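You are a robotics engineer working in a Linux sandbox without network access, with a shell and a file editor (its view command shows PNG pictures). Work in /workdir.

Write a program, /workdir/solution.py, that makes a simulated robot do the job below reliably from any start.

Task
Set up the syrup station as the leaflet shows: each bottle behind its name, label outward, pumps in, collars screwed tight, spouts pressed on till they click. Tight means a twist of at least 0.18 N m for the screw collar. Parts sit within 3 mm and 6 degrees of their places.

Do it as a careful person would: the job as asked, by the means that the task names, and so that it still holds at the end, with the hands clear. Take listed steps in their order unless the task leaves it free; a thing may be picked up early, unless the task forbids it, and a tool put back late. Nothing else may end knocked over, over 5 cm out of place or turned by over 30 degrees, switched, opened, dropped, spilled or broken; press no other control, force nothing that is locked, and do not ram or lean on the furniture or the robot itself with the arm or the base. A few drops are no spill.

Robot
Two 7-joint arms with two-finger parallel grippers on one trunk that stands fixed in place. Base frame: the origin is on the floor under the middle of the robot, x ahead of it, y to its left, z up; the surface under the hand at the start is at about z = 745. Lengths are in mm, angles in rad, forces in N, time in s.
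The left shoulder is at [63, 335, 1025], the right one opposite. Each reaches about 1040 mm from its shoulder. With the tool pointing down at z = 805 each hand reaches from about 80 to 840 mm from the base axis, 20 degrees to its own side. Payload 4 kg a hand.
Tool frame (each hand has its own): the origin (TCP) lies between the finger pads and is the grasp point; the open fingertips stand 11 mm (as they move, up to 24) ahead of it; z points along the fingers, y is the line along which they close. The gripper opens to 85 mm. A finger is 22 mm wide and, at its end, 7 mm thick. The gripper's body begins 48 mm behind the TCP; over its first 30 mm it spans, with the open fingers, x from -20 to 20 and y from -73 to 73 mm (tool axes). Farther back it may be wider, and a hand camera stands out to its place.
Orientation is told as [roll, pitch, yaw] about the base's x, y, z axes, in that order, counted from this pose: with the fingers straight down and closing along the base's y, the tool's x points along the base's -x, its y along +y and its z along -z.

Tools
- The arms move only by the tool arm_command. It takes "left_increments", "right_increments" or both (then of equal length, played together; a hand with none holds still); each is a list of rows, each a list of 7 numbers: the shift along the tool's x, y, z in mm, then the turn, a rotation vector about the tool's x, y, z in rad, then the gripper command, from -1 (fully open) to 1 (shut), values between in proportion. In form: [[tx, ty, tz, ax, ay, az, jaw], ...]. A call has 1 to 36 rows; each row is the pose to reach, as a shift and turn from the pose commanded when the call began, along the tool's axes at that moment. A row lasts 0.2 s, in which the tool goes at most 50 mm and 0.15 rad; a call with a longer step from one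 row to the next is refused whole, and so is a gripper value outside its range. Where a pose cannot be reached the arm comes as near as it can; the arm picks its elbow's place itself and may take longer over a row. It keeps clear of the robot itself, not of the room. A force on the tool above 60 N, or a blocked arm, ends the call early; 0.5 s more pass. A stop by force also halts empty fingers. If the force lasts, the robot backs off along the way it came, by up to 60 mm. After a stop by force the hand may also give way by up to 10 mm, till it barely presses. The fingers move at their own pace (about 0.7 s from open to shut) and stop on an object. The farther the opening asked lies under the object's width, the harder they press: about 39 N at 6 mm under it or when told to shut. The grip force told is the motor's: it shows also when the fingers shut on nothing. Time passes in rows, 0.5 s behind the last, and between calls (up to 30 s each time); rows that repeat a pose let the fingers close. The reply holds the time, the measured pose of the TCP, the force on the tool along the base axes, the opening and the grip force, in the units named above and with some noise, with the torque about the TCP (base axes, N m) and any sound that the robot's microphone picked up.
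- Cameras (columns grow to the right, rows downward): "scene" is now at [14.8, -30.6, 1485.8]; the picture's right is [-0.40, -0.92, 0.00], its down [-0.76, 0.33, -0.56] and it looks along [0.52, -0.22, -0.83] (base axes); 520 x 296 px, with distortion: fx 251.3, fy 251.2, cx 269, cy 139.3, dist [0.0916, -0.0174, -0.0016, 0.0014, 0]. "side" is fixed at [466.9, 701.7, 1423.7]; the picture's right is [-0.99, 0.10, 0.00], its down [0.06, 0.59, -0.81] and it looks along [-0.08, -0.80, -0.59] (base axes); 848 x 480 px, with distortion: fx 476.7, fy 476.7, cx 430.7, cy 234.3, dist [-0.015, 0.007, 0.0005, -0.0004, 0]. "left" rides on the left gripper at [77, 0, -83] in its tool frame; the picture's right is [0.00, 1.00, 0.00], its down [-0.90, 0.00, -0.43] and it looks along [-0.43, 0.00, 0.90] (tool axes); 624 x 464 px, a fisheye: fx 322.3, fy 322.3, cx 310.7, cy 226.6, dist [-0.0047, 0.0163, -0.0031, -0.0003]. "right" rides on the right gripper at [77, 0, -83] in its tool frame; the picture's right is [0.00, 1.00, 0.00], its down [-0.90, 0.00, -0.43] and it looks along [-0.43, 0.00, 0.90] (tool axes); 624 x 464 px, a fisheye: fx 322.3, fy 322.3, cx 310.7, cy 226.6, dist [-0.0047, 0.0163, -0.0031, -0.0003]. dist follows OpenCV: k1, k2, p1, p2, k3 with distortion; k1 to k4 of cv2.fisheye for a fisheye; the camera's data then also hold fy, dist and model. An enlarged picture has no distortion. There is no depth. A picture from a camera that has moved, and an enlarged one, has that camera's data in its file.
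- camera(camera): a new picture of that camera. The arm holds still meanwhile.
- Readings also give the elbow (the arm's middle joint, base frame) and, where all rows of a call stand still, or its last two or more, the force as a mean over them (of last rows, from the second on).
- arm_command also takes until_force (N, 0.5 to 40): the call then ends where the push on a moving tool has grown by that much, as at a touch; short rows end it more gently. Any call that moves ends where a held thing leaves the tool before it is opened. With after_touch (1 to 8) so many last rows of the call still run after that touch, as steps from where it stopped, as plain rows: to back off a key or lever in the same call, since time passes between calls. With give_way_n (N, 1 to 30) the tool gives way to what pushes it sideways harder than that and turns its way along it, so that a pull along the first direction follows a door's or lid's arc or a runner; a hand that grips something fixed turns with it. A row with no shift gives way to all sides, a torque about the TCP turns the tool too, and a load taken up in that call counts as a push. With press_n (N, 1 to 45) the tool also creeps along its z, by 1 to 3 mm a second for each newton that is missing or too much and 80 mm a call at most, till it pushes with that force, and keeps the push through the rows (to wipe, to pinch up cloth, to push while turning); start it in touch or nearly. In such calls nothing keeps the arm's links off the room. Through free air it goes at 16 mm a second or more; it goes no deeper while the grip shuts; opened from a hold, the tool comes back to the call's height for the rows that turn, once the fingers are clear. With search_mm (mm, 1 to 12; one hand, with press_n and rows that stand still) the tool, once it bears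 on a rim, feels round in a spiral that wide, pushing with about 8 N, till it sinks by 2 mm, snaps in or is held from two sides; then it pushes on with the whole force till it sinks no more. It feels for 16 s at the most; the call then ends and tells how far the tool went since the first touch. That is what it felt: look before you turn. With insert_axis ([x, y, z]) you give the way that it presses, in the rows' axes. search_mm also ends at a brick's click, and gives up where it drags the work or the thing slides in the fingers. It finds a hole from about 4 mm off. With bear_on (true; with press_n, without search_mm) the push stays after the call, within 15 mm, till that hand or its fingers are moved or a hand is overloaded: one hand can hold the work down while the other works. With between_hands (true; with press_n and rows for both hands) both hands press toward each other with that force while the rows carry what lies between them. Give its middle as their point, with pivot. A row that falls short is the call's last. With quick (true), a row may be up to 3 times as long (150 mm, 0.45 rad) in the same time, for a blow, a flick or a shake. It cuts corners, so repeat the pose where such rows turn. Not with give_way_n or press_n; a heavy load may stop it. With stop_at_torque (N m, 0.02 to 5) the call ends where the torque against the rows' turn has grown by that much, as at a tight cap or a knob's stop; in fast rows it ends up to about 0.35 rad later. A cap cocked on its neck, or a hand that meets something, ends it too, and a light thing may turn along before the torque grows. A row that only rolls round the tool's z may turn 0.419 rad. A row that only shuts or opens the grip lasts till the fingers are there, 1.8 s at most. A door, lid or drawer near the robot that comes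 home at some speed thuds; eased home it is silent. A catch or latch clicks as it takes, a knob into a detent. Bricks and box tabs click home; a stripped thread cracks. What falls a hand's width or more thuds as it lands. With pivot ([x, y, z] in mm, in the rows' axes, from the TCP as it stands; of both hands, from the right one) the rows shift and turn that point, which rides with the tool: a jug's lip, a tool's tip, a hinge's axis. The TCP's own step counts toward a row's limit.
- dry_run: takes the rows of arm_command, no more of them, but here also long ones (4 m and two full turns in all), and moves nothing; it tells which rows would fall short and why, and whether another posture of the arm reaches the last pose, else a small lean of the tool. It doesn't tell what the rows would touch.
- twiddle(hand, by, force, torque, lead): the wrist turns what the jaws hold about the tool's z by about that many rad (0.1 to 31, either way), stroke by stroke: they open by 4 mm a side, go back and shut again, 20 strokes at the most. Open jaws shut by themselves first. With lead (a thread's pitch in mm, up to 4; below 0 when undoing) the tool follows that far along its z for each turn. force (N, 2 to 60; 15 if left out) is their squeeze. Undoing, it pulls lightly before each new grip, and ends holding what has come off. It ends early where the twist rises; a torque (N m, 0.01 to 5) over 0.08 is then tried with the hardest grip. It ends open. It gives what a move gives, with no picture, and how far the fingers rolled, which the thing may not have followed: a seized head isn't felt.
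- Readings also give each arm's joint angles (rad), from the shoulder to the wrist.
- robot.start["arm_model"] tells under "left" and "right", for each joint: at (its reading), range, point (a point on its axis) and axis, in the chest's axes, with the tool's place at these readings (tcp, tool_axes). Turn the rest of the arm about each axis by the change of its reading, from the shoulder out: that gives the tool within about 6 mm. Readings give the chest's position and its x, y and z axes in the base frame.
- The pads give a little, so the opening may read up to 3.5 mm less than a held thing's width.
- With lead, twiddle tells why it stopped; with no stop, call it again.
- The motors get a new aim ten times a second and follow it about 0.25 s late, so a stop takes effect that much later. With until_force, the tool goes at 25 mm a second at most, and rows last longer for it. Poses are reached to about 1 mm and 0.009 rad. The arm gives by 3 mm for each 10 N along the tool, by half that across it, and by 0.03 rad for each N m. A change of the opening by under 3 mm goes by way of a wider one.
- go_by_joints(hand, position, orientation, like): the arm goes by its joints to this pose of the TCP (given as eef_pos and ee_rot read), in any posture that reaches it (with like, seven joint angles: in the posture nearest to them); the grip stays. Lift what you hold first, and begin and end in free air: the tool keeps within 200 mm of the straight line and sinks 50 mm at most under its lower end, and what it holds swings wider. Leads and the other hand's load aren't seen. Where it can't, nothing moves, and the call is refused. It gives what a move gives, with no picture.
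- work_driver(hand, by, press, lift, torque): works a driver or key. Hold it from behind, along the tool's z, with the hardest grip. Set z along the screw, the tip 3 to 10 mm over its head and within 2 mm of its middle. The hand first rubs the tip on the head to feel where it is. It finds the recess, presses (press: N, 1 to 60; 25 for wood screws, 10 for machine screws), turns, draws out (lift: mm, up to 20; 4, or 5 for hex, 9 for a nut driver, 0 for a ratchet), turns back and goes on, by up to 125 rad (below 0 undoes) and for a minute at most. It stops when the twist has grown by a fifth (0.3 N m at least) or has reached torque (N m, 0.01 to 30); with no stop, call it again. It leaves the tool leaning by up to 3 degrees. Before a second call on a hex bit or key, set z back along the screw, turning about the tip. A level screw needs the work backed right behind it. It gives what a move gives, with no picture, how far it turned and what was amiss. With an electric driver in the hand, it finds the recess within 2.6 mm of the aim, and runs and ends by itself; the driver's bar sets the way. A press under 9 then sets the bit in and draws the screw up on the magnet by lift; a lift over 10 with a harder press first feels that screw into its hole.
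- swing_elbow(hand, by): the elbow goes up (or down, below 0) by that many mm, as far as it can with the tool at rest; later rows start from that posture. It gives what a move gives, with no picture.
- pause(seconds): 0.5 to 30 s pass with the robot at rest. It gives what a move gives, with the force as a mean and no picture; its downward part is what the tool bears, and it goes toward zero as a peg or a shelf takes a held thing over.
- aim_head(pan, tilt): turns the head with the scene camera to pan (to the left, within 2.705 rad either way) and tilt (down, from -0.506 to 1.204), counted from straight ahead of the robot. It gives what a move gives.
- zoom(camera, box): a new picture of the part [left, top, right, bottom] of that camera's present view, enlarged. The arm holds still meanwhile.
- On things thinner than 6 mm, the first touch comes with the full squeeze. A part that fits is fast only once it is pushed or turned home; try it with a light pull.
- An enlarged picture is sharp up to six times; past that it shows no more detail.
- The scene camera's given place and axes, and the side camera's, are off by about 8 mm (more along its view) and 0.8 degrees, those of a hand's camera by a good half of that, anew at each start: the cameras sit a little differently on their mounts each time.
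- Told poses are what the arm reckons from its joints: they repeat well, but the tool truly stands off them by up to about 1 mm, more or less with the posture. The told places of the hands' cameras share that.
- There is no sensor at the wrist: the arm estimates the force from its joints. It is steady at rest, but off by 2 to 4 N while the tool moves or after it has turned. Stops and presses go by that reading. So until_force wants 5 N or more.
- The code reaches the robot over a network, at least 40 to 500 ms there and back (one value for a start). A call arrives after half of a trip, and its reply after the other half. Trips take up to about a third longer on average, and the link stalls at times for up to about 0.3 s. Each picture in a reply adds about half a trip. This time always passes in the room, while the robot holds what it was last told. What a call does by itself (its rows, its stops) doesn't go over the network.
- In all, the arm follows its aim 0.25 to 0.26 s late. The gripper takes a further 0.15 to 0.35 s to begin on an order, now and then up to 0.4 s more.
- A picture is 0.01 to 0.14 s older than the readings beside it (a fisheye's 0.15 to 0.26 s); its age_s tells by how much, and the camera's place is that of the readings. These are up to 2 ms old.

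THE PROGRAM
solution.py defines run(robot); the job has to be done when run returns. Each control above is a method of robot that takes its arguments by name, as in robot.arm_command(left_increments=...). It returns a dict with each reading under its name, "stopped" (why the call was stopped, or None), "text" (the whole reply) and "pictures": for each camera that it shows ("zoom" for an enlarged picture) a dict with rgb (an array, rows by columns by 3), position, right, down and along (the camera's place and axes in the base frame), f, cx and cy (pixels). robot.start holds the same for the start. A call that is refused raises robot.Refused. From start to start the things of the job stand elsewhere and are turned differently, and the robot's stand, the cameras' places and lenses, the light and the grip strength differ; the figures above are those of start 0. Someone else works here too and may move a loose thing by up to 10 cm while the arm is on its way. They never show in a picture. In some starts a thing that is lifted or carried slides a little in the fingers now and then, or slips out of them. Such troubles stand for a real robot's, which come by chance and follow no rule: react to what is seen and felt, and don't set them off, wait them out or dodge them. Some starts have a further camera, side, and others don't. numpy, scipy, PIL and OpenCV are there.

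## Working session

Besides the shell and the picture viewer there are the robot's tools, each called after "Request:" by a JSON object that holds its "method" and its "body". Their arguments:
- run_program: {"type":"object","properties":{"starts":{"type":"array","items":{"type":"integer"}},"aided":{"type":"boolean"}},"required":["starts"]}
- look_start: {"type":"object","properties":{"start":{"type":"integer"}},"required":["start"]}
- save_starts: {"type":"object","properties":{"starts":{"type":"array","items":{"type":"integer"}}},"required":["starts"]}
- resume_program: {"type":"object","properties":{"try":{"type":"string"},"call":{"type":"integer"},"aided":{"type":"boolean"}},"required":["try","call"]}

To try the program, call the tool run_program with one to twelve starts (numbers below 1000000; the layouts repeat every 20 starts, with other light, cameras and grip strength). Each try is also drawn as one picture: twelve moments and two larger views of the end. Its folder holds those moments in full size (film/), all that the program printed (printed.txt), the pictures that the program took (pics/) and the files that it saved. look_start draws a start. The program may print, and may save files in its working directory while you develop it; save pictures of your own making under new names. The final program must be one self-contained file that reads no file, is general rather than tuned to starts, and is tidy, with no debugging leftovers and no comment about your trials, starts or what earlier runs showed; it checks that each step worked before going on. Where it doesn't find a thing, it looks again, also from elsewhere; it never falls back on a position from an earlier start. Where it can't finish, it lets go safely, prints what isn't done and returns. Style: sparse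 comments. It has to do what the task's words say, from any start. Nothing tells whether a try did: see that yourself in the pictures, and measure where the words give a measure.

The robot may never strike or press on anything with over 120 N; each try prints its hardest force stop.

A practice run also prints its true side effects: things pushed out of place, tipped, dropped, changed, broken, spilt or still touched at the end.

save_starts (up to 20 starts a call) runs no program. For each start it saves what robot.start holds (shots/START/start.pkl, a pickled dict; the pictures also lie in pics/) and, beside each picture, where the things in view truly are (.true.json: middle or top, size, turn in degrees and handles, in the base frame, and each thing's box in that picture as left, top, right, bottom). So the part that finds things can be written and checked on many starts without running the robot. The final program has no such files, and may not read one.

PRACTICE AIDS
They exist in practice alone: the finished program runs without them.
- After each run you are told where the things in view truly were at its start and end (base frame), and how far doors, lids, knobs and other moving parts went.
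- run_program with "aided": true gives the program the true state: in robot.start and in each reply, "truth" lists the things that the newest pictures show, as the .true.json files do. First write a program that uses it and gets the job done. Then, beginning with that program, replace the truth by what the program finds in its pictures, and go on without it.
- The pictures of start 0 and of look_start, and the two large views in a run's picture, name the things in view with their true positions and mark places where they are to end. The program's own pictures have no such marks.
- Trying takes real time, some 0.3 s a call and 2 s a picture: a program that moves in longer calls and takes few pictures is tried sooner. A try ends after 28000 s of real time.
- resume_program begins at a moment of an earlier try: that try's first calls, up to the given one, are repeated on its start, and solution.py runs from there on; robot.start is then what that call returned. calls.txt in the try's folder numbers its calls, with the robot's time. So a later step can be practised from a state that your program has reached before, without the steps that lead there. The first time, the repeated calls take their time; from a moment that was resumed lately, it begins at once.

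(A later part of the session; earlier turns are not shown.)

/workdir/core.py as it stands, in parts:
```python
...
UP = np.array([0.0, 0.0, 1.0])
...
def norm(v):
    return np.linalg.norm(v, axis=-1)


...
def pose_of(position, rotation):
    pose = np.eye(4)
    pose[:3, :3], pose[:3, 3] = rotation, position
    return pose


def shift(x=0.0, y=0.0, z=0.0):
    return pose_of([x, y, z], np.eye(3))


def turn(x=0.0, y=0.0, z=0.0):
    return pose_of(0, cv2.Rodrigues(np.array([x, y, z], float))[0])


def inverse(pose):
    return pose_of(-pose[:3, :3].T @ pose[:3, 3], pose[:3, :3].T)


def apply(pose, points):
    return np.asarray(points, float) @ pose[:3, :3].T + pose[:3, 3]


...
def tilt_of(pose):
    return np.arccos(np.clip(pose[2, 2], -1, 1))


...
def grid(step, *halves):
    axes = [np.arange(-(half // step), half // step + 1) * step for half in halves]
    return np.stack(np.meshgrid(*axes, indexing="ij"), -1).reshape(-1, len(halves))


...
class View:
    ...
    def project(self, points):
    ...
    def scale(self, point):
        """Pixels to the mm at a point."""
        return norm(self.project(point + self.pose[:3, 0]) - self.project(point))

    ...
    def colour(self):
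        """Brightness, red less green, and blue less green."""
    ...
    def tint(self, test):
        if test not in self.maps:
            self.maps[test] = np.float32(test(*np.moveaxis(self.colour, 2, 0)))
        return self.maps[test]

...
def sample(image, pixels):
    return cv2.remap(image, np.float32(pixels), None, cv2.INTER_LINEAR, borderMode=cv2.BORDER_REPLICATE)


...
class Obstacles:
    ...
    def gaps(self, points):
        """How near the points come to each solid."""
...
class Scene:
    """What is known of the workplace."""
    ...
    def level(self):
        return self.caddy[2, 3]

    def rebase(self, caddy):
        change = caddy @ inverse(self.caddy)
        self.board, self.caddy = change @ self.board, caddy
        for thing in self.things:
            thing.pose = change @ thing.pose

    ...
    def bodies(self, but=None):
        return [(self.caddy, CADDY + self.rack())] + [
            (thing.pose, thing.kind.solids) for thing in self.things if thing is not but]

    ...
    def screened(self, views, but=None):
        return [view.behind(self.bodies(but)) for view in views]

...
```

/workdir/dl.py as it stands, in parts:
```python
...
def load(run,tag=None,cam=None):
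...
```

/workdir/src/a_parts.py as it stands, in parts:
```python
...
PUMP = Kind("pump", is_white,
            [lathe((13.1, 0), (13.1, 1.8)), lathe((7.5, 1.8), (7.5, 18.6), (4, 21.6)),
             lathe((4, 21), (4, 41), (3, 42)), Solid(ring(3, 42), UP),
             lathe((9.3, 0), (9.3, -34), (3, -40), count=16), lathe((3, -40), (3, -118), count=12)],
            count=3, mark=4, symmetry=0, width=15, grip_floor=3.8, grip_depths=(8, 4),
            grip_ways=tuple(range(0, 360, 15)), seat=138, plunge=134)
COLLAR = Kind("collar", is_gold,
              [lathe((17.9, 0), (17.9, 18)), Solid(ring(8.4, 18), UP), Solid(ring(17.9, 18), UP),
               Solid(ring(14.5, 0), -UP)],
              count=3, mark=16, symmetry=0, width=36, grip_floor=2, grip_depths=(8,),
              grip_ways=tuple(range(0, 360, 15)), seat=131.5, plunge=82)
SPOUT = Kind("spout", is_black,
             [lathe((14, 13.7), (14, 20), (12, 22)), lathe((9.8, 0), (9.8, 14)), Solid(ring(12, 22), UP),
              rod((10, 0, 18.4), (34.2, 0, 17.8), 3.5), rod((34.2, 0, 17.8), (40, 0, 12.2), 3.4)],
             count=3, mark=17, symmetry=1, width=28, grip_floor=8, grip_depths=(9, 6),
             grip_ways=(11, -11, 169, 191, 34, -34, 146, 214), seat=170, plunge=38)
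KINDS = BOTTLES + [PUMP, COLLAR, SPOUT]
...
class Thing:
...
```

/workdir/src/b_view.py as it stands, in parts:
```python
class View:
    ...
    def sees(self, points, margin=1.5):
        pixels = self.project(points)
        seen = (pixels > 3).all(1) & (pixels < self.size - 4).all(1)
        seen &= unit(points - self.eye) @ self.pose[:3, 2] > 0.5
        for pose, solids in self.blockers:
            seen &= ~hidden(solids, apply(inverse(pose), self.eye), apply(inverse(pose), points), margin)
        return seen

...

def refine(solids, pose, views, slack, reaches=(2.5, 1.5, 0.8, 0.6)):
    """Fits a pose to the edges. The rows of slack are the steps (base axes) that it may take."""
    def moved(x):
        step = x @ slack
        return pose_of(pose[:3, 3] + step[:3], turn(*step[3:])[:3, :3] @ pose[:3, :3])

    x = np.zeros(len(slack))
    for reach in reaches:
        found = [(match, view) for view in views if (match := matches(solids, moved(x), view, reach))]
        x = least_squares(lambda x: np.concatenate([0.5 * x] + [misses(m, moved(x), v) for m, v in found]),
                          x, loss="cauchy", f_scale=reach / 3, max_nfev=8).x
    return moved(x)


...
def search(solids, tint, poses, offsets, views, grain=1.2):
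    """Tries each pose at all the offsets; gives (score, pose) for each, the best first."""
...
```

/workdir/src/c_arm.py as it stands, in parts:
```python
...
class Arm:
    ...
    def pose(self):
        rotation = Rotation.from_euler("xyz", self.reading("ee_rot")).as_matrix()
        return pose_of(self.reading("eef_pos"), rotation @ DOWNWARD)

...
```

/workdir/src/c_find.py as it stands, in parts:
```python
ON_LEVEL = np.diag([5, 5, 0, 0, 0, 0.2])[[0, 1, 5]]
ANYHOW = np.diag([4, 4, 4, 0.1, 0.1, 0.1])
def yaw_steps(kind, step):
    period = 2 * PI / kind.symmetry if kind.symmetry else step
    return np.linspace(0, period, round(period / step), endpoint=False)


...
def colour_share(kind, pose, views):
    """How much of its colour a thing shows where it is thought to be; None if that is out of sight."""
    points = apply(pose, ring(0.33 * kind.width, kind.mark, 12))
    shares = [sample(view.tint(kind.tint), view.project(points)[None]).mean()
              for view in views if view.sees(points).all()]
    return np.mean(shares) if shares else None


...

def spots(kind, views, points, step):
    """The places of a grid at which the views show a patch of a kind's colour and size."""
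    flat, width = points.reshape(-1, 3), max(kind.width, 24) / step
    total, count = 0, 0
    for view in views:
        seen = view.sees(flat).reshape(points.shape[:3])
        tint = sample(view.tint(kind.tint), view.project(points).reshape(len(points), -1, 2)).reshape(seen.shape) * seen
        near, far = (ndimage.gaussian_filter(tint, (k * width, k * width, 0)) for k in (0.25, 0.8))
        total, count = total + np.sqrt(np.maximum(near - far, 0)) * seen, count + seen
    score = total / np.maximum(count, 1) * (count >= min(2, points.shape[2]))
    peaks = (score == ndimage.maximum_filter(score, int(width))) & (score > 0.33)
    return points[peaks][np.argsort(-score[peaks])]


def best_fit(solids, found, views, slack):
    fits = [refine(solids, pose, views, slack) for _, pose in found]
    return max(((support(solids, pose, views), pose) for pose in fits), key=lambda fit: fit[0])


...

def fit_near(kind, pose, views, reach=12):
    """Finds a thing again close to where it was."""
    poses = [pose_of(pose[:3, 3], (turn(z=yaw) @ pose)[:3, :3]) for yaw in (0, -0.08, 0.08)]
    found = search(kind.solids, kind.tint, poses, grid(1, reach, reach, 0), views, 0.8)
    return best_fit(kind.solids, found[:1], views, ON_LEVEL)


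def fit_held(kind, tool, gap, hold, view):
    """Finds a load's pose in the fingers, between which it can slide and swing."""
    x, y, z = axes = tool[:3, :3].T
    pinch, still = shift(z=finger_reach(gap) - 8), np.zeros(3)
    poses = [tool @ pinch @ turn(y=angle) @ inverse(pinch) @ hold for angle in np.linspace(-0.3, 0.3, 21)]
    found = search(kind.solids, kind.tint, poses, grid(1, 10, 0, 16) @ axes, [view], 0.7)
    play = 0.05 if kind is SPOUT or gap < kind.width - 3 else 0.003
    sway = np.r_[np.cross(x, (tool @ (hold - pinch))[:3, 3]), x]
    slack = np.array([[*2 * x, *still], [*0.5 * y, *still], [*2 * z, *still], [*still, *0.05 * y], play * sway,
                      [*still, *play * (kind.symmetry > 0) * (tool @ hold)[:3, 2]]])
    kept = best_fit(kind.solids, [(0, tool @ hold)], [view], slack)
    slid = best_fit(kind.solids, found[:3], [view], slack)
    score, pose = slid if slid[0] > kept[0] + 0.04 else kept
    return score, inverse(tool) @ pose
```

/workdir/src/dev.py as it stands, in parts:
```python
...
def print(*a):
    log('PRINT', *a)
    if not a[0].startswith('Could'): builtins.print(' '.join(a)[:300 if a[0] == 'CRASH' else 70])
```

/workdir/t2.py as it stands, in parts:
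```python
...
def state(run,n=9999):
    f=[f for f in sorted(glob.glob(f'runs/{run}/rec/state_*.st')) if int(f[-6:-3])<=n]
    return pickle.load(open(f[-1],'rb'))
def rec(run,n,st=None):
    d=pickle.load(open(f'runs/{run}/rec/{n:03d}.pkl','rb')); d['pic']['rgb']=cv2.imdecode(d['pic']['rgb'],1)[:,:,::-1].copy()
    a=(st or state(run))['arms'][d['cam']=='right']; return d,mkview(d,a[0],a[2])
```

View /workdir/v/m.png

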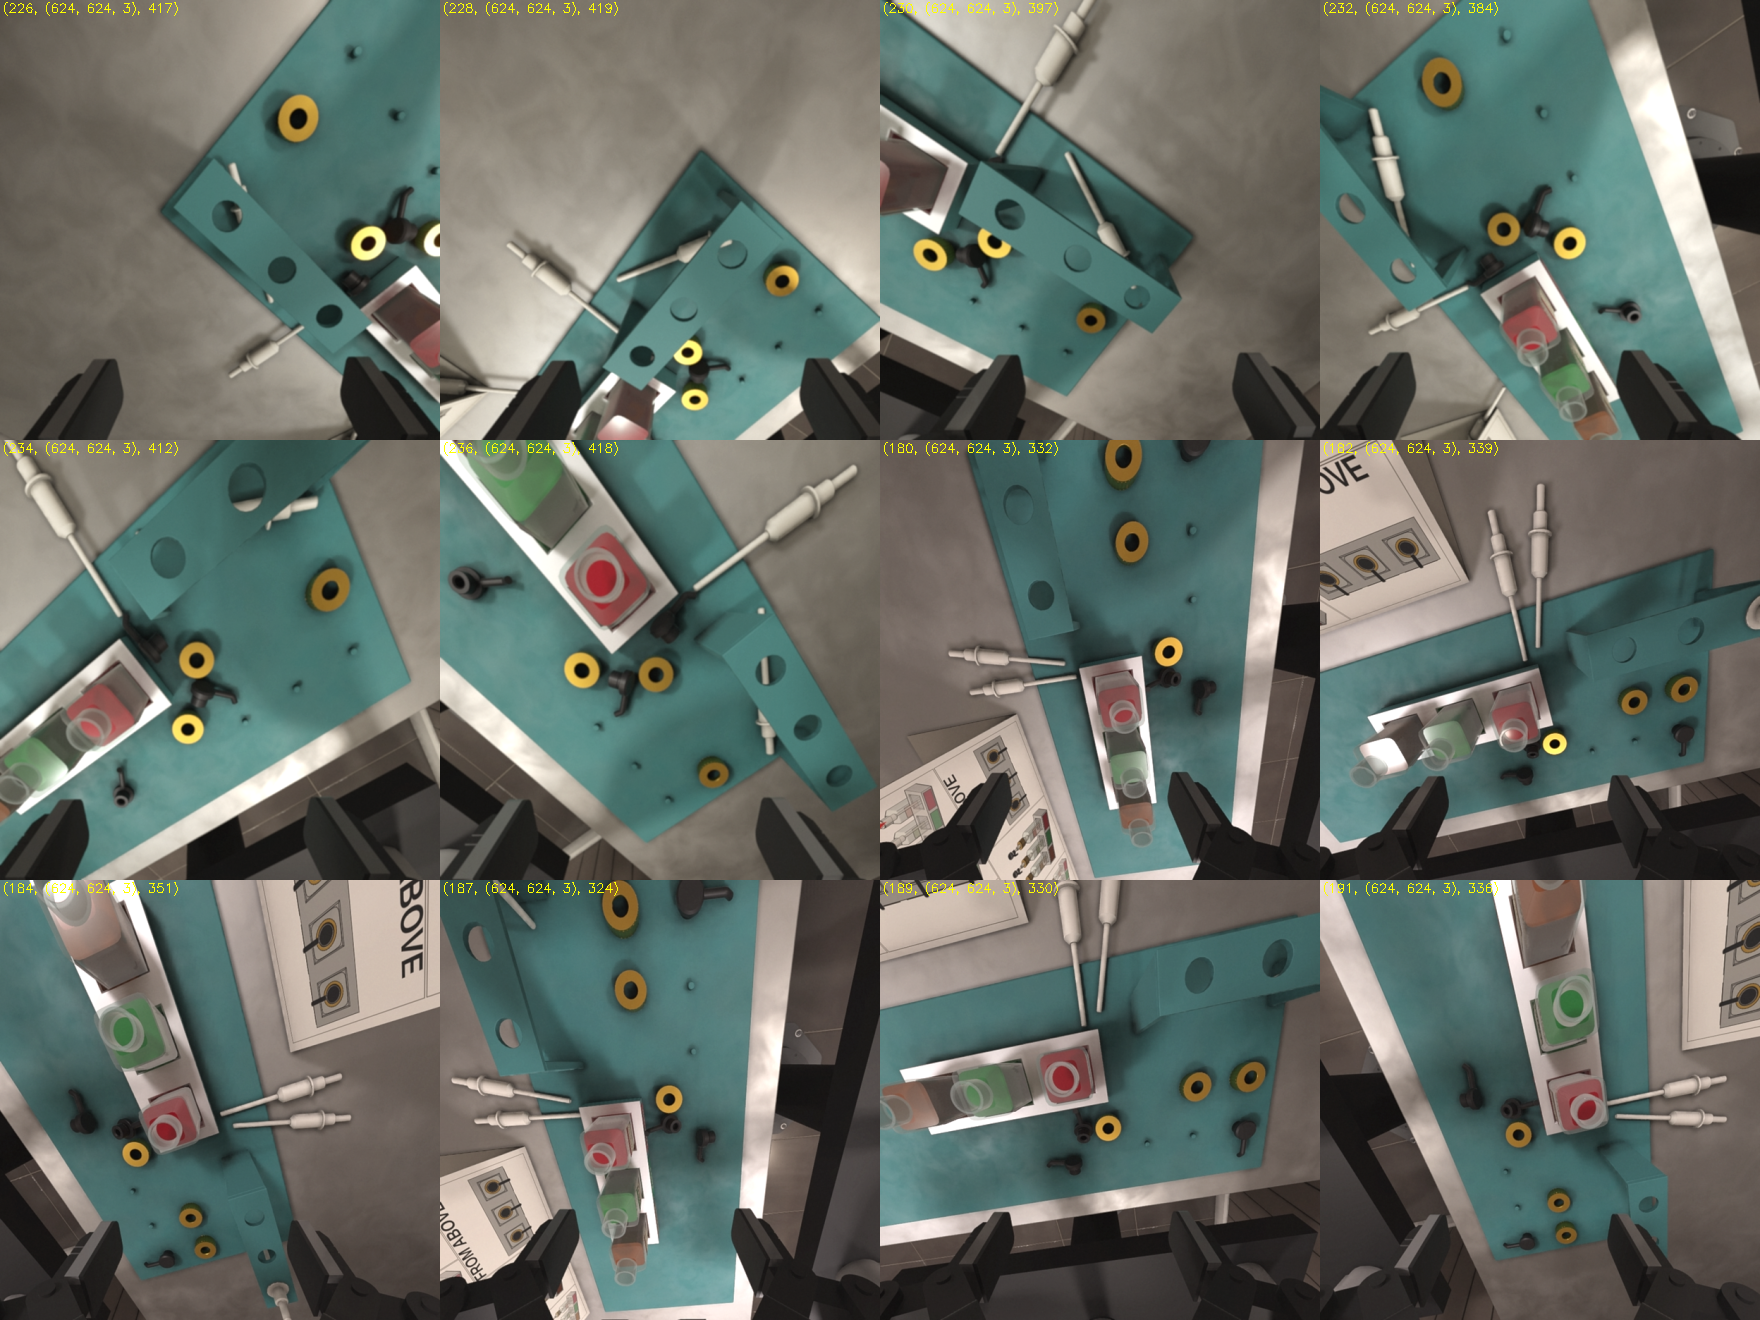

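```bash
cd /workdir && python - <<'EOF'
p='src/c_find.py'; s=open(p).read()
old=s[s.index('def fit_near'):s.index('def fit_held')]
new='''def fit_fallen(kind, place, views):
    """Finds a thing that may lie in any way, with its coloured part near a place."""
    count = {PUMP: 500, COLLAR: 60}.get(kind, 90)
    tilts = np.arccos(np.linspace(1, -1, count))
    poses = [shift(*place) @ turn(z=2.4 * k) @ turn(y=tilt) @ turn(z=spin) @ shift(z=-kind.mark)
             for k, tilt in enumerate(tilts) for spin in yaw_steps(kind, 0.4)]
    found = search(kind.solids, kind.tint, poses, grid(3, 9, 9, 6), views, 2.2)
    if kind not in (COLLAR, SPOUT):
        poses = [pose @ shift(z=z) for _, pose in found[:12] for z in range(-36, 61, 12)]
        found = search(kind.solids, kind.tint, poses, grid(2, 8, 8, 8), views, 1.5)
    return best_fit(kind.solids, found[:12], views, 2 * ANYHOW, (5, 3.5, 2.5))


def fit_near(kind, pose, views, reach=12):
    """Finds a thing again close to where it was. With only one view it must have kept its level."""
    yaws = yaw_steps(kind, 0.08) if kind is SPOUT else (0, -0.08, 0.08)
    poses = [pose_of(pose[:3, 3], (turn(z=yaw) @ pose)[:3, :3]) for yaw in yaws]
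    found = search(kind.solids, kind.tint, poses, grid(1, reach, reach, 0), views, 0.8)
    return best_fit(kind.solids, found[:1], views, ON_LEVEL if len(views) == 1 else ANYHOW)


'''
s=s.replace(old,new)
s=s.replace('''def best_fit(solids, found, views, slack):
    fits = [refine(solids, pose, views, slack) for _, pose in found]''','''def best_fit(solids, found, views, slack, first=(2.5,)):
    fits = [refine(solids, pose, views, slack, (*first, 1.5, 0.8, 0.6)) for _, pose in found]''')
s=s.replace('''    poses = [tool @ pinch @ turn(y=angle) @ inverse(pinch) @ hold for angle in np.linspace(-0.3, 0.3, 21)]
''','''    spins = np.linspace(-0.5, 0.5, 11) if kind is SPOUT else [0]
    poses = [tool @ pinch @ turn(y=angle) @ inverse(pinch) @ hold @ turn(z=spin)
             for angle in np.linspace(-0.3, 0.3, 5 if kind is SPOUT else 21) for spin in spins]
''')
open(p,'w').write(s)
p='src/b_view.py'; s=open(p).read()
s=s.replace("def refine(solids, pose, views, slack, reaches=(2.5, 1.5, 0.8, 0.6)):","def refine(solids, pose, views, slack, reaches):"); open(p,'w').write(s)
EOF
./mk; cat > t15.py <<'EOF'
from t2 import *
def cases():
    for run in ('015_start7','015_start10','015_start11','015_start12'):
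        for rnd in range(3):
            D=[d for d in load(run,'drop%d'%rnd) if d['pic']['f']<500 and d['pic'].get('model')!='fisheye']
            for G in (D[:3],D[3:6]):
                if len(G)<3: continue
                st=state(run,D[-1]['n']); sc=Scene(*st['scene']); sc.rack_holes=st['holes']; sc.things=[Thing(KINDS[k],p,pk) for k,p,pk,_,_ in st['things']]
                sc.rebase(st['arms'][G[0]['cam']=='right'][1])
                T={(t['name'],tuple(np.round(np.array(t['centre'])/4))):t for d in G for t in d['truth'] if t['tilt']>10 and t['centre'][2]>700}
                yield run,G,sc,[rec(run,d['n'],st)[1] for d in G],list(T.values())
MID={PUMP:[0,0,-38],COLLAR:[0,0,9],SPOUT:[15,0,11]}
NAME={PUMP:'syrup pump',COLLAR:'screw collar',SPOUT:'pump spout'}
if __name__=='__main__':
  kind={'p':PUMP,'c':COLLAR,'s':SPOUT}[sys.argv[1]]
  for run,G,sc,V,T in cases():
    T=[t for t in T if t['name']==NAME[kind]]
    if not T: continue
    t0=time.time(); V=sc.screened(V)
    c=np.mean([v.eye for v in V],0); c[2]=sc.level+34
    pts=(grid(4,240,240,0)[:,None]+np.arange(-36,37,8)[:,None]*UP+c).reshape(121,121,-1,3)
    P=spots(kind,V,pts,4)
    out=[]
    for t in T:
        d=norm(P-t['centre']); k=np.flatnonzero(d<(60 if kind is PUMP else 22)); vis=sum(v.sees(np.array([t['centre']]))[0] for v in V)
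        out.append('vis%d rank%s dz%s'%(vis,k[:2],(P[k[:2],2]-t['centre'][2]).round()))
    print(run,G[0]['n'],len(P),'%.1fs'%(time.time()-t0),out,flush=True)
EOF
(python t15.py p > v/a.txt & python t15.py s > v/b.txt; wait); cat v/a.txt v/b.txt
```

```text
1446 core.py
015_start7 146 50 4.2s ['vis3 rank[31 38] dz[-4.  4.]']
015_start7 152 48 3.6s ['vis3 rank[20 26] dz[ 4. -4.]']
015_start7 186 34 3.1s ['vis3 rank[16 19] dz[-4.  4.]', 'vis2 rank[] dz[]']
015_start7 192 56 3.4s ['vis3 rank[12 33] dz[12. -4.]', 'vis1 rank[] dz[]']
015_start7 226 40 3.4s ['vis3 rank[18 20] dz[-4.  4.]', 'vis1 rank[] dz[]', 'vis2 rank[ 5 24] dz[  4. -12.]']
015_start7 232 47 3.2s ['vis3 rank[22 27] dz[12. -4.]', 'vis1 rank[] dz[]', 'vis1 rank[5 7] dz[ 36. -12.]']
015_start10 142 48 2.7s ['vis3 rank[0 2] dz[ 4. 36.]']
015_start10 148 44 3.2s ['vis3 rank[0 6] dz[ 4. 28.]']
015_start10 184 53 3.7s ['vis3 rank[0 5] dz[28.  4.]', 'vis3 rank[5 8] dz[ 4. -4.]']
015_start10 190 56 3.4s ['vis3 rank[6 7] dz[12. 28.]', 'vis3 rank[ 9 10] dz[4. 4.]']
015_start10 224 52 2.2s ['vis3 rank[0 4] dz[28.  4.]', 'vis3 rank[4 6] dz[4. 4.]', 'vis1 rank[16 17] dz[11. 43.]']
015_start10 230 53 2.1s ['vis3 rank[1 3] dz[28. 12.]', 'vis3 rank[3 4] dz[12. -4.]', 'vis3 rank[ 0 35] dz[ 11. -13.]']
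015_start11 143 48 4.3s ['vis3 rank[31] dz[-3.]']
015_start11 149 42 3.5s ['vis3 rank[28] dz[-3.]']
015_start12 139 53 3.2s ['vis3 rank[26 30] dz[13. -3.]']
015_start12 146 52 3.2s ['vis3 rank[24 39] dz[29. -3.]']
015_start12 180 61 4.6s ['vis3 rank[30 39] dz[13.  5.]', 'vis3 rank[35 39] dz[5. 5.]']
015_start12 187 50 4.5s ['vis3 rank[24 31] dz[21. -3.]', 'vis3 rank[27 31] dz[ 5. -3.]']
015_start7 146 30 4.3s ['vis3 rank[] dz[]']
015_start7 152 42 3.5s ['vis3 rank[0] dz[-5.]']
015_start7 186 32 2.1s ['vis1 rank[] dz[]', 'vis3 rank[1] dz[-3.]']
015_start7 192 40 3.6s ['vis3 rank[0] dz[3.]', 'vis3 rank[2] dz[-3.]']
015_start7 226 32 3.3s ['vis0 rank[] dz[]', 'vis3 rank[0] dz[-3.]', 'vis0 rank[] dz[]']
015_start7 232 32 3.4s ['vis3 rank[0] dz[-5.]', 'vis3 rank[2] dz[-3.]', 'vis3 rank[1] dz[-3.]']
015_start10 142 40 3.3s ['vis3 rank[] dz[]']
015_start10 148 36 3.1s ['vis3 rank[2] dz[-3.]']
015_start10 184 37 3.2s ['vis3 rank[2] dz[5.]', 'vis2 rank[] dz[]']
015_start10 190 39 3.7s ['vis3 rank[1] dz[-3.]', 'vis3 rank[] dz[]']
015_start10 224 40 2.2s ['vis3 rank[2] dz[-11.]', 'vis1 rank[1] dz[-5.]', 'vis3 rank[0] dz[-13.]']
015_start10 230 42 2.0s ['vis3 rank[2] dz[-3.]', 'vis3 rank[1] dz[-5.]', 'vis3 rank[0] dz[-13.]']
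015_start11 143 32 4.3s ['vis3 rank[0] dz[-4.]']
015_start11 149 29 3.3s ['vis3 rank[0] dz[-4.]']
015_start12 139 41 3.4s ['vis3 rank[0] dz[6.]']
015_start12 146 38 3.2s ['vis3 rank[0] dz[6.]']
015_start12 180 46 4.5s ['vis3 rank[0] dz[6.]', 'vis3 rank[] dz[]']
015_start12 187 38 4.6s ['vis3 rank[1] dz[6.]', 'vis3 rank[0] dz[-7.]']
```

```bash
cd /workdir && cat > t16.py <<'EOF'
from t15 import *
def lumps(kind, views, centre):
    points = (grid(4, 260, 260, 0)[:, None] + np.outer(range(-6, 60, 8), UP) + centre).reshape(-1, 3)
    shares = []
    for view in views:
        shown = view.tint(kind.tint)
        if kind is PUMP:
            shown = shown * np.log(np.maximum(view.colour[..., 0], 0.4) / 0.4) * 2
        kernel = cv2.getStructuringElement(cv2.MORPH_ELLIPSE, [int(1.8 * kind.width * view.scale(centre))] * 2)
        shown = np.minimum(cv2.morphologyEx(shown, cv2.MORPH_TOPHAT, kernel), 1)
        shares.append(np.where(view.sees(points), sample(shown, view.project(points).reshape(131, -1, 2)).ravel(), 0.4))
    score = ndimage.gaussian_filter(np.prod(shares, axis=0).reshape(131, 131, -1), (1.7, 1.7, 0.8))
    peaks = ((score == ndimage.maximum_filter(score, 7)) & (score > 0.03)).ravel()
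    return points[peaks][np.argsort(-score.ravel()[peaks])]
if __name__=='__main__':
  kind={'p':PUMP,'c':COLLAR,'s':SPOUT}[sys.argv[1]]
  for run,G,sc,V,T in cases():
    T=[t for t in T if t['name']==NAME[kind]]
    if not T: continue
    t0=time.time(); V=sc.screened(V)
    c=np.mean([v.eye for v in V],0); c[2]=sc.level
    P=lumps(kind,V,c); n=len(P)
    ob=Obstacles(sc.bodies()); P=np.array([p for p in P if ob.gaps(p[None]).min()>7])
    out=[]
    for t in T:
        d=norm(P-t['centre']); k=np.flatnonzero(d<(60 if kind is PUMP else 22)); vis=sum(v.sees(np.array([t['centre']]))[0] for v in V)
        out.append('vis%d rank%s dz%s d%.0f'%(vis,k[:2],(P[k[:2],2]-t['centre'][2]).round(),abs(c-t['centre']).max()))
    print(run,G[0]['n'],n,len(P),'%.1fs'%(time.time()-t0),out,flush=True)
EOF
(python t16.py p > v/a.txt & python t16.py s > v/b.txt; wait); cat v/a.txt v/b.txt
```

```text
015_start7 146 6554 6348 4.6s ['vis3 rank[3 8] dz[-0. -0.] d65']
015_start7 152 612 530 3.6s ['vis3 rank[1 3] dz[-0. -8.] d164']
015_start7 186 10689 10500 3.3s ['vis3 rank[8 9] dz[-8. -0.] d140', 'vis2 rank[] dz[] d357']
015_start7 192 6393 6254 4.7s ['vis3 rank[3 6] dz[-0. -0.] d190', 'vis1 rank[ 9 10] dz[30. 54.] d230']
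015_start7 226 9065 9056 3.0s ['vis3 rank[5 9] dz[-8. -0.] d163', 'vis1 rank[] dz[] d380', 'vis2 rank[7] dz[-16.] d44']
015_start7 232 8083 8075 3.3s ['vis3 rank[0 6] dz[-0. -0.] d148', 'vis1 rank[11 13] dz[-10.   6.] d250', 'vis1 rank[] dz[] d86']
015_start10 142 1286 1094 5.0s ['vis3 rank[0 4] dz[ 0. 40.] d129']
015_start10 148 656 535 5.1s ['vis3 rank[0 4] dz[ 0. 40.] d73']
015_start10 184 735 635 3.1s ['vis3 rank[0 1] dz[0. 0.] d115', 'vis3 rank[0 1] dz[0. 0.] d100']
015_start10 190 534 471 4.3s ['vis3 rank[0 1] dz[0. 0.] d61', 'vis3 rank[0 1] dz[0. 0.] d88']
015_start10 224 279 245 3.5s ['vis3 rank[0 1] dz[8. 0.] d112', 'vis3 rank[0 1] dz[8. 0.] d96', 'vis1 rank[  6 239] dz[15. 47.] d35']
015_start10 230 583 580 3.0s ['vis3 rank[1 2] dz[0. 0.] d82', 'vis3 rank[1 2] dz[0. 0.] d51', 'vis3 rank[0] dz[-1.] d44']
015_start11 143 5074 5004 5.4s ['vis3 rank[3 7] dz[-7.  1.] d80']
015_start11 149 833 769 5.3s ['vis3 rank[0 4] dz[-7. -7.] d170']
015_start12 139 411 291 5.3s ['vis3 rank[1 8] dz[1. 1.] d58']
015_start12 146 456 359 5.3s ['vis3 rank[0 5] dz[1. 1.] d169']
015_start12 180 662 616 3.8s ['vis3 rank[0 3] dz[ 1. -7.] d84', 'vis3 rank[0 3] dz[ 1. -7.] d75']
015_start12 187 674 643 3.3s ['vis3 rank[0 1] dz[1. 1.] d169', 'vis3 rank[0 1] dz[1. 1.] d160']
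015_start7 146 6633 6250 4.9s ['vis3 rank[1] dz[-1.] d165']
015_start7 152 1184 1006 4.4s ['vis3 rank[0] dz[-9.] d73']
015_start7 186 10108 10094 4.3s ['vis1 rank[] dz[] d282', 'vis3 rank[1] dz[1.] d152']
015_start7 192 4708 4347 4.4s ['vis3 rank[] dz[] d136', 'vis3 rank[1] dz[1.] d28']
015_start7 226 9101 9088 3.5s ['vis0 rank[] dz[] d305', 'vis3 rank[1] dz[1.] d151', 'vis0 rank[6] dz[1.] d163']
015_start7 232 7770 7533 4.5s ['vis3 rank[0] dz[-9.] d175', 'vis3 rank[2] dz[1.] d56', 'vis3 rank[1] dz[1.] d40']
015_start10 142 1692 1374 5.1s ['vis3 rank[5] dz[1.] d153']
015_start10 148 769 616 4.8s ['vis3 rank[0] dz[1.] d49']
015_start10 184 1425 1275 4.4s ['vis3 rank[3] dz[1.] d138', 'vis2 rank[6] dz[-1.] d122']
015_start10 190 836 511 4.0s ['vis3 rank[1] dz[1.] d63', 'vis3 rank[0] dz[-9.] d50']
015_start10 224 920 882 3.8s ['vis3 rank[2] dz[1.] d135', 'vis1 rank[3] dz[7.] d149', 'vis3 rank[0] dz[-17.] d135']
015_start10 230 998 800 4.1s ['vis3 rank[2] dz[-15.] d141', 'vis3 rank[] dz[] d191', 'vis3 rank[1] dz[-9.] d56']
015_start11 143 5676 5105 5.6s ['vis3 rank[] dz[] d174']
015_start11 149 1506 1282 6.2s ['vis3 rank[0] dz[-8.] d82']
015_start12 139 1244 999 5.9s ['vis3 rank[0] dz[2.] d206']
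015_start12 146 1200 1111 4.6s ['vis3 rank[0] dz[2.] d95']
015_start12 180 1436 1256 2.2s ['vis3 rank[0] dz[-6.] d180', 'vis3 rank[1] dz[-11.] d119']
015_start12 187 1303 1220 1.6s ['vis3 rank[1] dz[2.] d95', 'vis3 rank[0] dz[-11.] d34']
```

```bash
cd /workdir && python - <<'EOF'
p='src/c_find.py'; s=open(p).read()
old=s[s.index('def spots'):s.index('def best_fit')]
new='''def peaks_of(score, points, width, least):
    peaks = (score == ndimage.maximum_filter(score, int(width))) & (score > least)
    return points[peaks][np.argsort(-score[peaks])]


def spots(kind, views, points, step):
    """The places of a level grid at which the views show a patch of a kind's colour and size."""
    width = max(kind.width, 24) / step
    total, count = 0, 0
    for view in views:
        seen = view.sees(points.reshape(-1, 3)).reshape(points.shape[:2])
        tint = sample(view.tint(kind.tint), view.project(points)) * seen
        near, far = (ndimage.gaussian_filter(tint, k * width) for k in (0.25, 0.8))
        total, count = total + np.sqrt(np.maximum(near - far, 0)) * seen, count + seen
    return peaks_of(total / np.maximum(count, 1), points, width, 0.33)


def lumps(kind, views, centre):
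    """The places round a centre, at any height, where the views agree on something small of a kind's colour."""
    points = (grid(4, 260, 260, 32) + centre + 26 * UP).reshape(131, 131, -1, 3)[:, :, ::2]
    score = 1.0
    for view in views:
        shown = view.tint(kind.tint)
        if kind is PUMP:  # the table is nearly as white
            shown = 2 * shown * np.log(np.maximum(view.colour[..., 0] / 0.4, 1))
        disc = cv2.getStructuringElement(cv2.MORPH_ELLIPSE, [int(1.8 * kind.width * view.scale(centre))] * 2)
        shown = np.minimum(cv2.morphologyEx(shown, cv2.MORPH_TOPHAT, disc), 1)
        shares = sample(shown, view.project(points).reshape(131, -1, 2)).ravel()
        score *= np.where(view.sees(points.reshape(-1, 3)), shares, 0.25)
    return peaks_of(ndimage.gaussian_filter(score.reshape(points.shape[:3]), (1.7, 1.7, 0.8)), points, 7, 0.07)


'''
s=s.replace(old,new); s=s.replace("grid(3, 9, 9, 6), views, 2.2)","grid(3, 9, 9, 12), views, 2.2)"); open(p,'w').write(s)
EOF
./mk; cat > t16.py <<'EOF'
from t15 import *
kind={'p':PUMP,'c':COLLAR,'s':SPOUT}[sys.argv[1]]
for i,(run,G,sc,V,T) in enumerate(cases()):
    T=[t for t in T if t['name']==NAME[kind]]
    if not T or (kind is not COLLAR and i%2!=(kind is SPOUT)): continue
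    V=sc.screened(V)
    c=np.mean([v.eye for v in V],0); c[2]=sc.level
    ob=Obstacles(sc.bodies()); P=[p for p in lumps(kind,V,c) if ob.gaps(p[None]).min()>2]
    out=[]
    for p in P[:3]:
        t0=time.time(); s,q=fit_fallen(kind,p,V); m=apply(q,MID[kind]); t=min(T,key=lambda t:norm(m-t['centre'])); e=norm(m-t['centre'])
        out.append('%.2f/%.1f '%(s,colour_share(kind,q,V) or -1)+('e%.1f tilt %.0f/%d'%(e,np.degrees(tilt_of(q)),t['tilt']) if norm(p-t['centre'])<(80 if kind is PUMP else 30) else 'false'))
    print(run,G[0]['n'],len(P),'%.0fs'%(time.time()-t0),out,flush=True)
EOF
(timeout 570 python t16.py p > v/a.txt & timeout 570 python t16.py s > v/b.txt; wait); cat v/a.txt v/b.txt
```

```text
1464 core.py
015_start7 146 12 8s ['0.41/-1.0 false', '0.44/-1.0 false', '0.43/-1.0 false']
015_start7 186 12 8s ['0.39/-1.0 false', '0.44/-1.0 false', '0.37/-1.0 e50.9 tilt 111/91']
015_start7 226 10 7s ['0.32/-1.0 false', '0.57/-1.0 false', '0.39/1.0 e57.2 tilt 82/91']
015_start10 142 12 8s ['0.88/0.8 e1.2 tilt 85/85', '0.57/-1.0 false', '0.50/-1.0 false']
015_start10 184 11 7s ['0.88/1.0 e1.8 tilt 85/85', '0.88/1.0 e1.8 tilt 84/85', '0.49/-1.0 false']
015_start10 224 9 6s ['0.88/0.9 e1.8 tilt 84/85', '0.82/1.0 e2.6 tilt 84/85', '0.51/-1.0 false']
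015_start11 143 13 9s ['0.36/-1.0 false', '0.40/-1.0 false', '0.78/1.0 e1.7 tilt 91/91']
015_start12 139 14 8s ['0.40/-1.0 false', '0.87/1.0 e2.5 tilt 92/91', '0.67/-1.0 false']
015_start12 180 16 7s ['0.86/1.0 e2.1 tilt 91/91', '0.33/-1.0 false', '0.46/-1.0 false']
015_start7 152 6 14s ['0.70/1.0 e1.1 tilt 174/180', '0.52/-1.0 false', '0.32/0.8 false']
015_start7 192 7 13s ['0.67/1.0 e2.8 tilt 178/180', '0.57/0.9 e2.7 tilt 75/72', '0.29/-1.0 false']
015_start7 232 6 11s ['0.74/1.0 e3.1 tilt 178/180', '0.67/1.0 e2.1 tilt 74/72', '0.68/1.0 e2.5 tilt 71/72']
015_start10 148 9 13s ['0.76/1.0 e1.2 tilt 73/72', '0.40/-1.0 false', '0.39/-1.0 false']
015_start10 190 8 13s ['0.68/1.0 e6.0 tilt 158/180', '0.78/1.0 e1.0 tilt 71/72', '0.51/1.0 false']
015_start10 230 9 11s ['0.68/1.0 e1.5 tilt 177/180', '0.80/1.0 e1.1 tilt 176/180', '0.75/1.0 e1.4 tilt 73/72']
015_start11 149 9 13s ['0.74/1.0 e0.8 tilt 177/180', '0.46/-1.0 false', '0.38/0.7 false']
015_start12 146 9 12s ['0.81/1.0 e2.8 tilt 72/72', '0.65/-1.0 false', '0.54/-1.0 false']
015_start12 187 9 11s ['0.76/1.0 e2.2 tilt 149/152', '0.81/1.0 e2.7 tilt 71/72', '0.44/-1.0 false']
```

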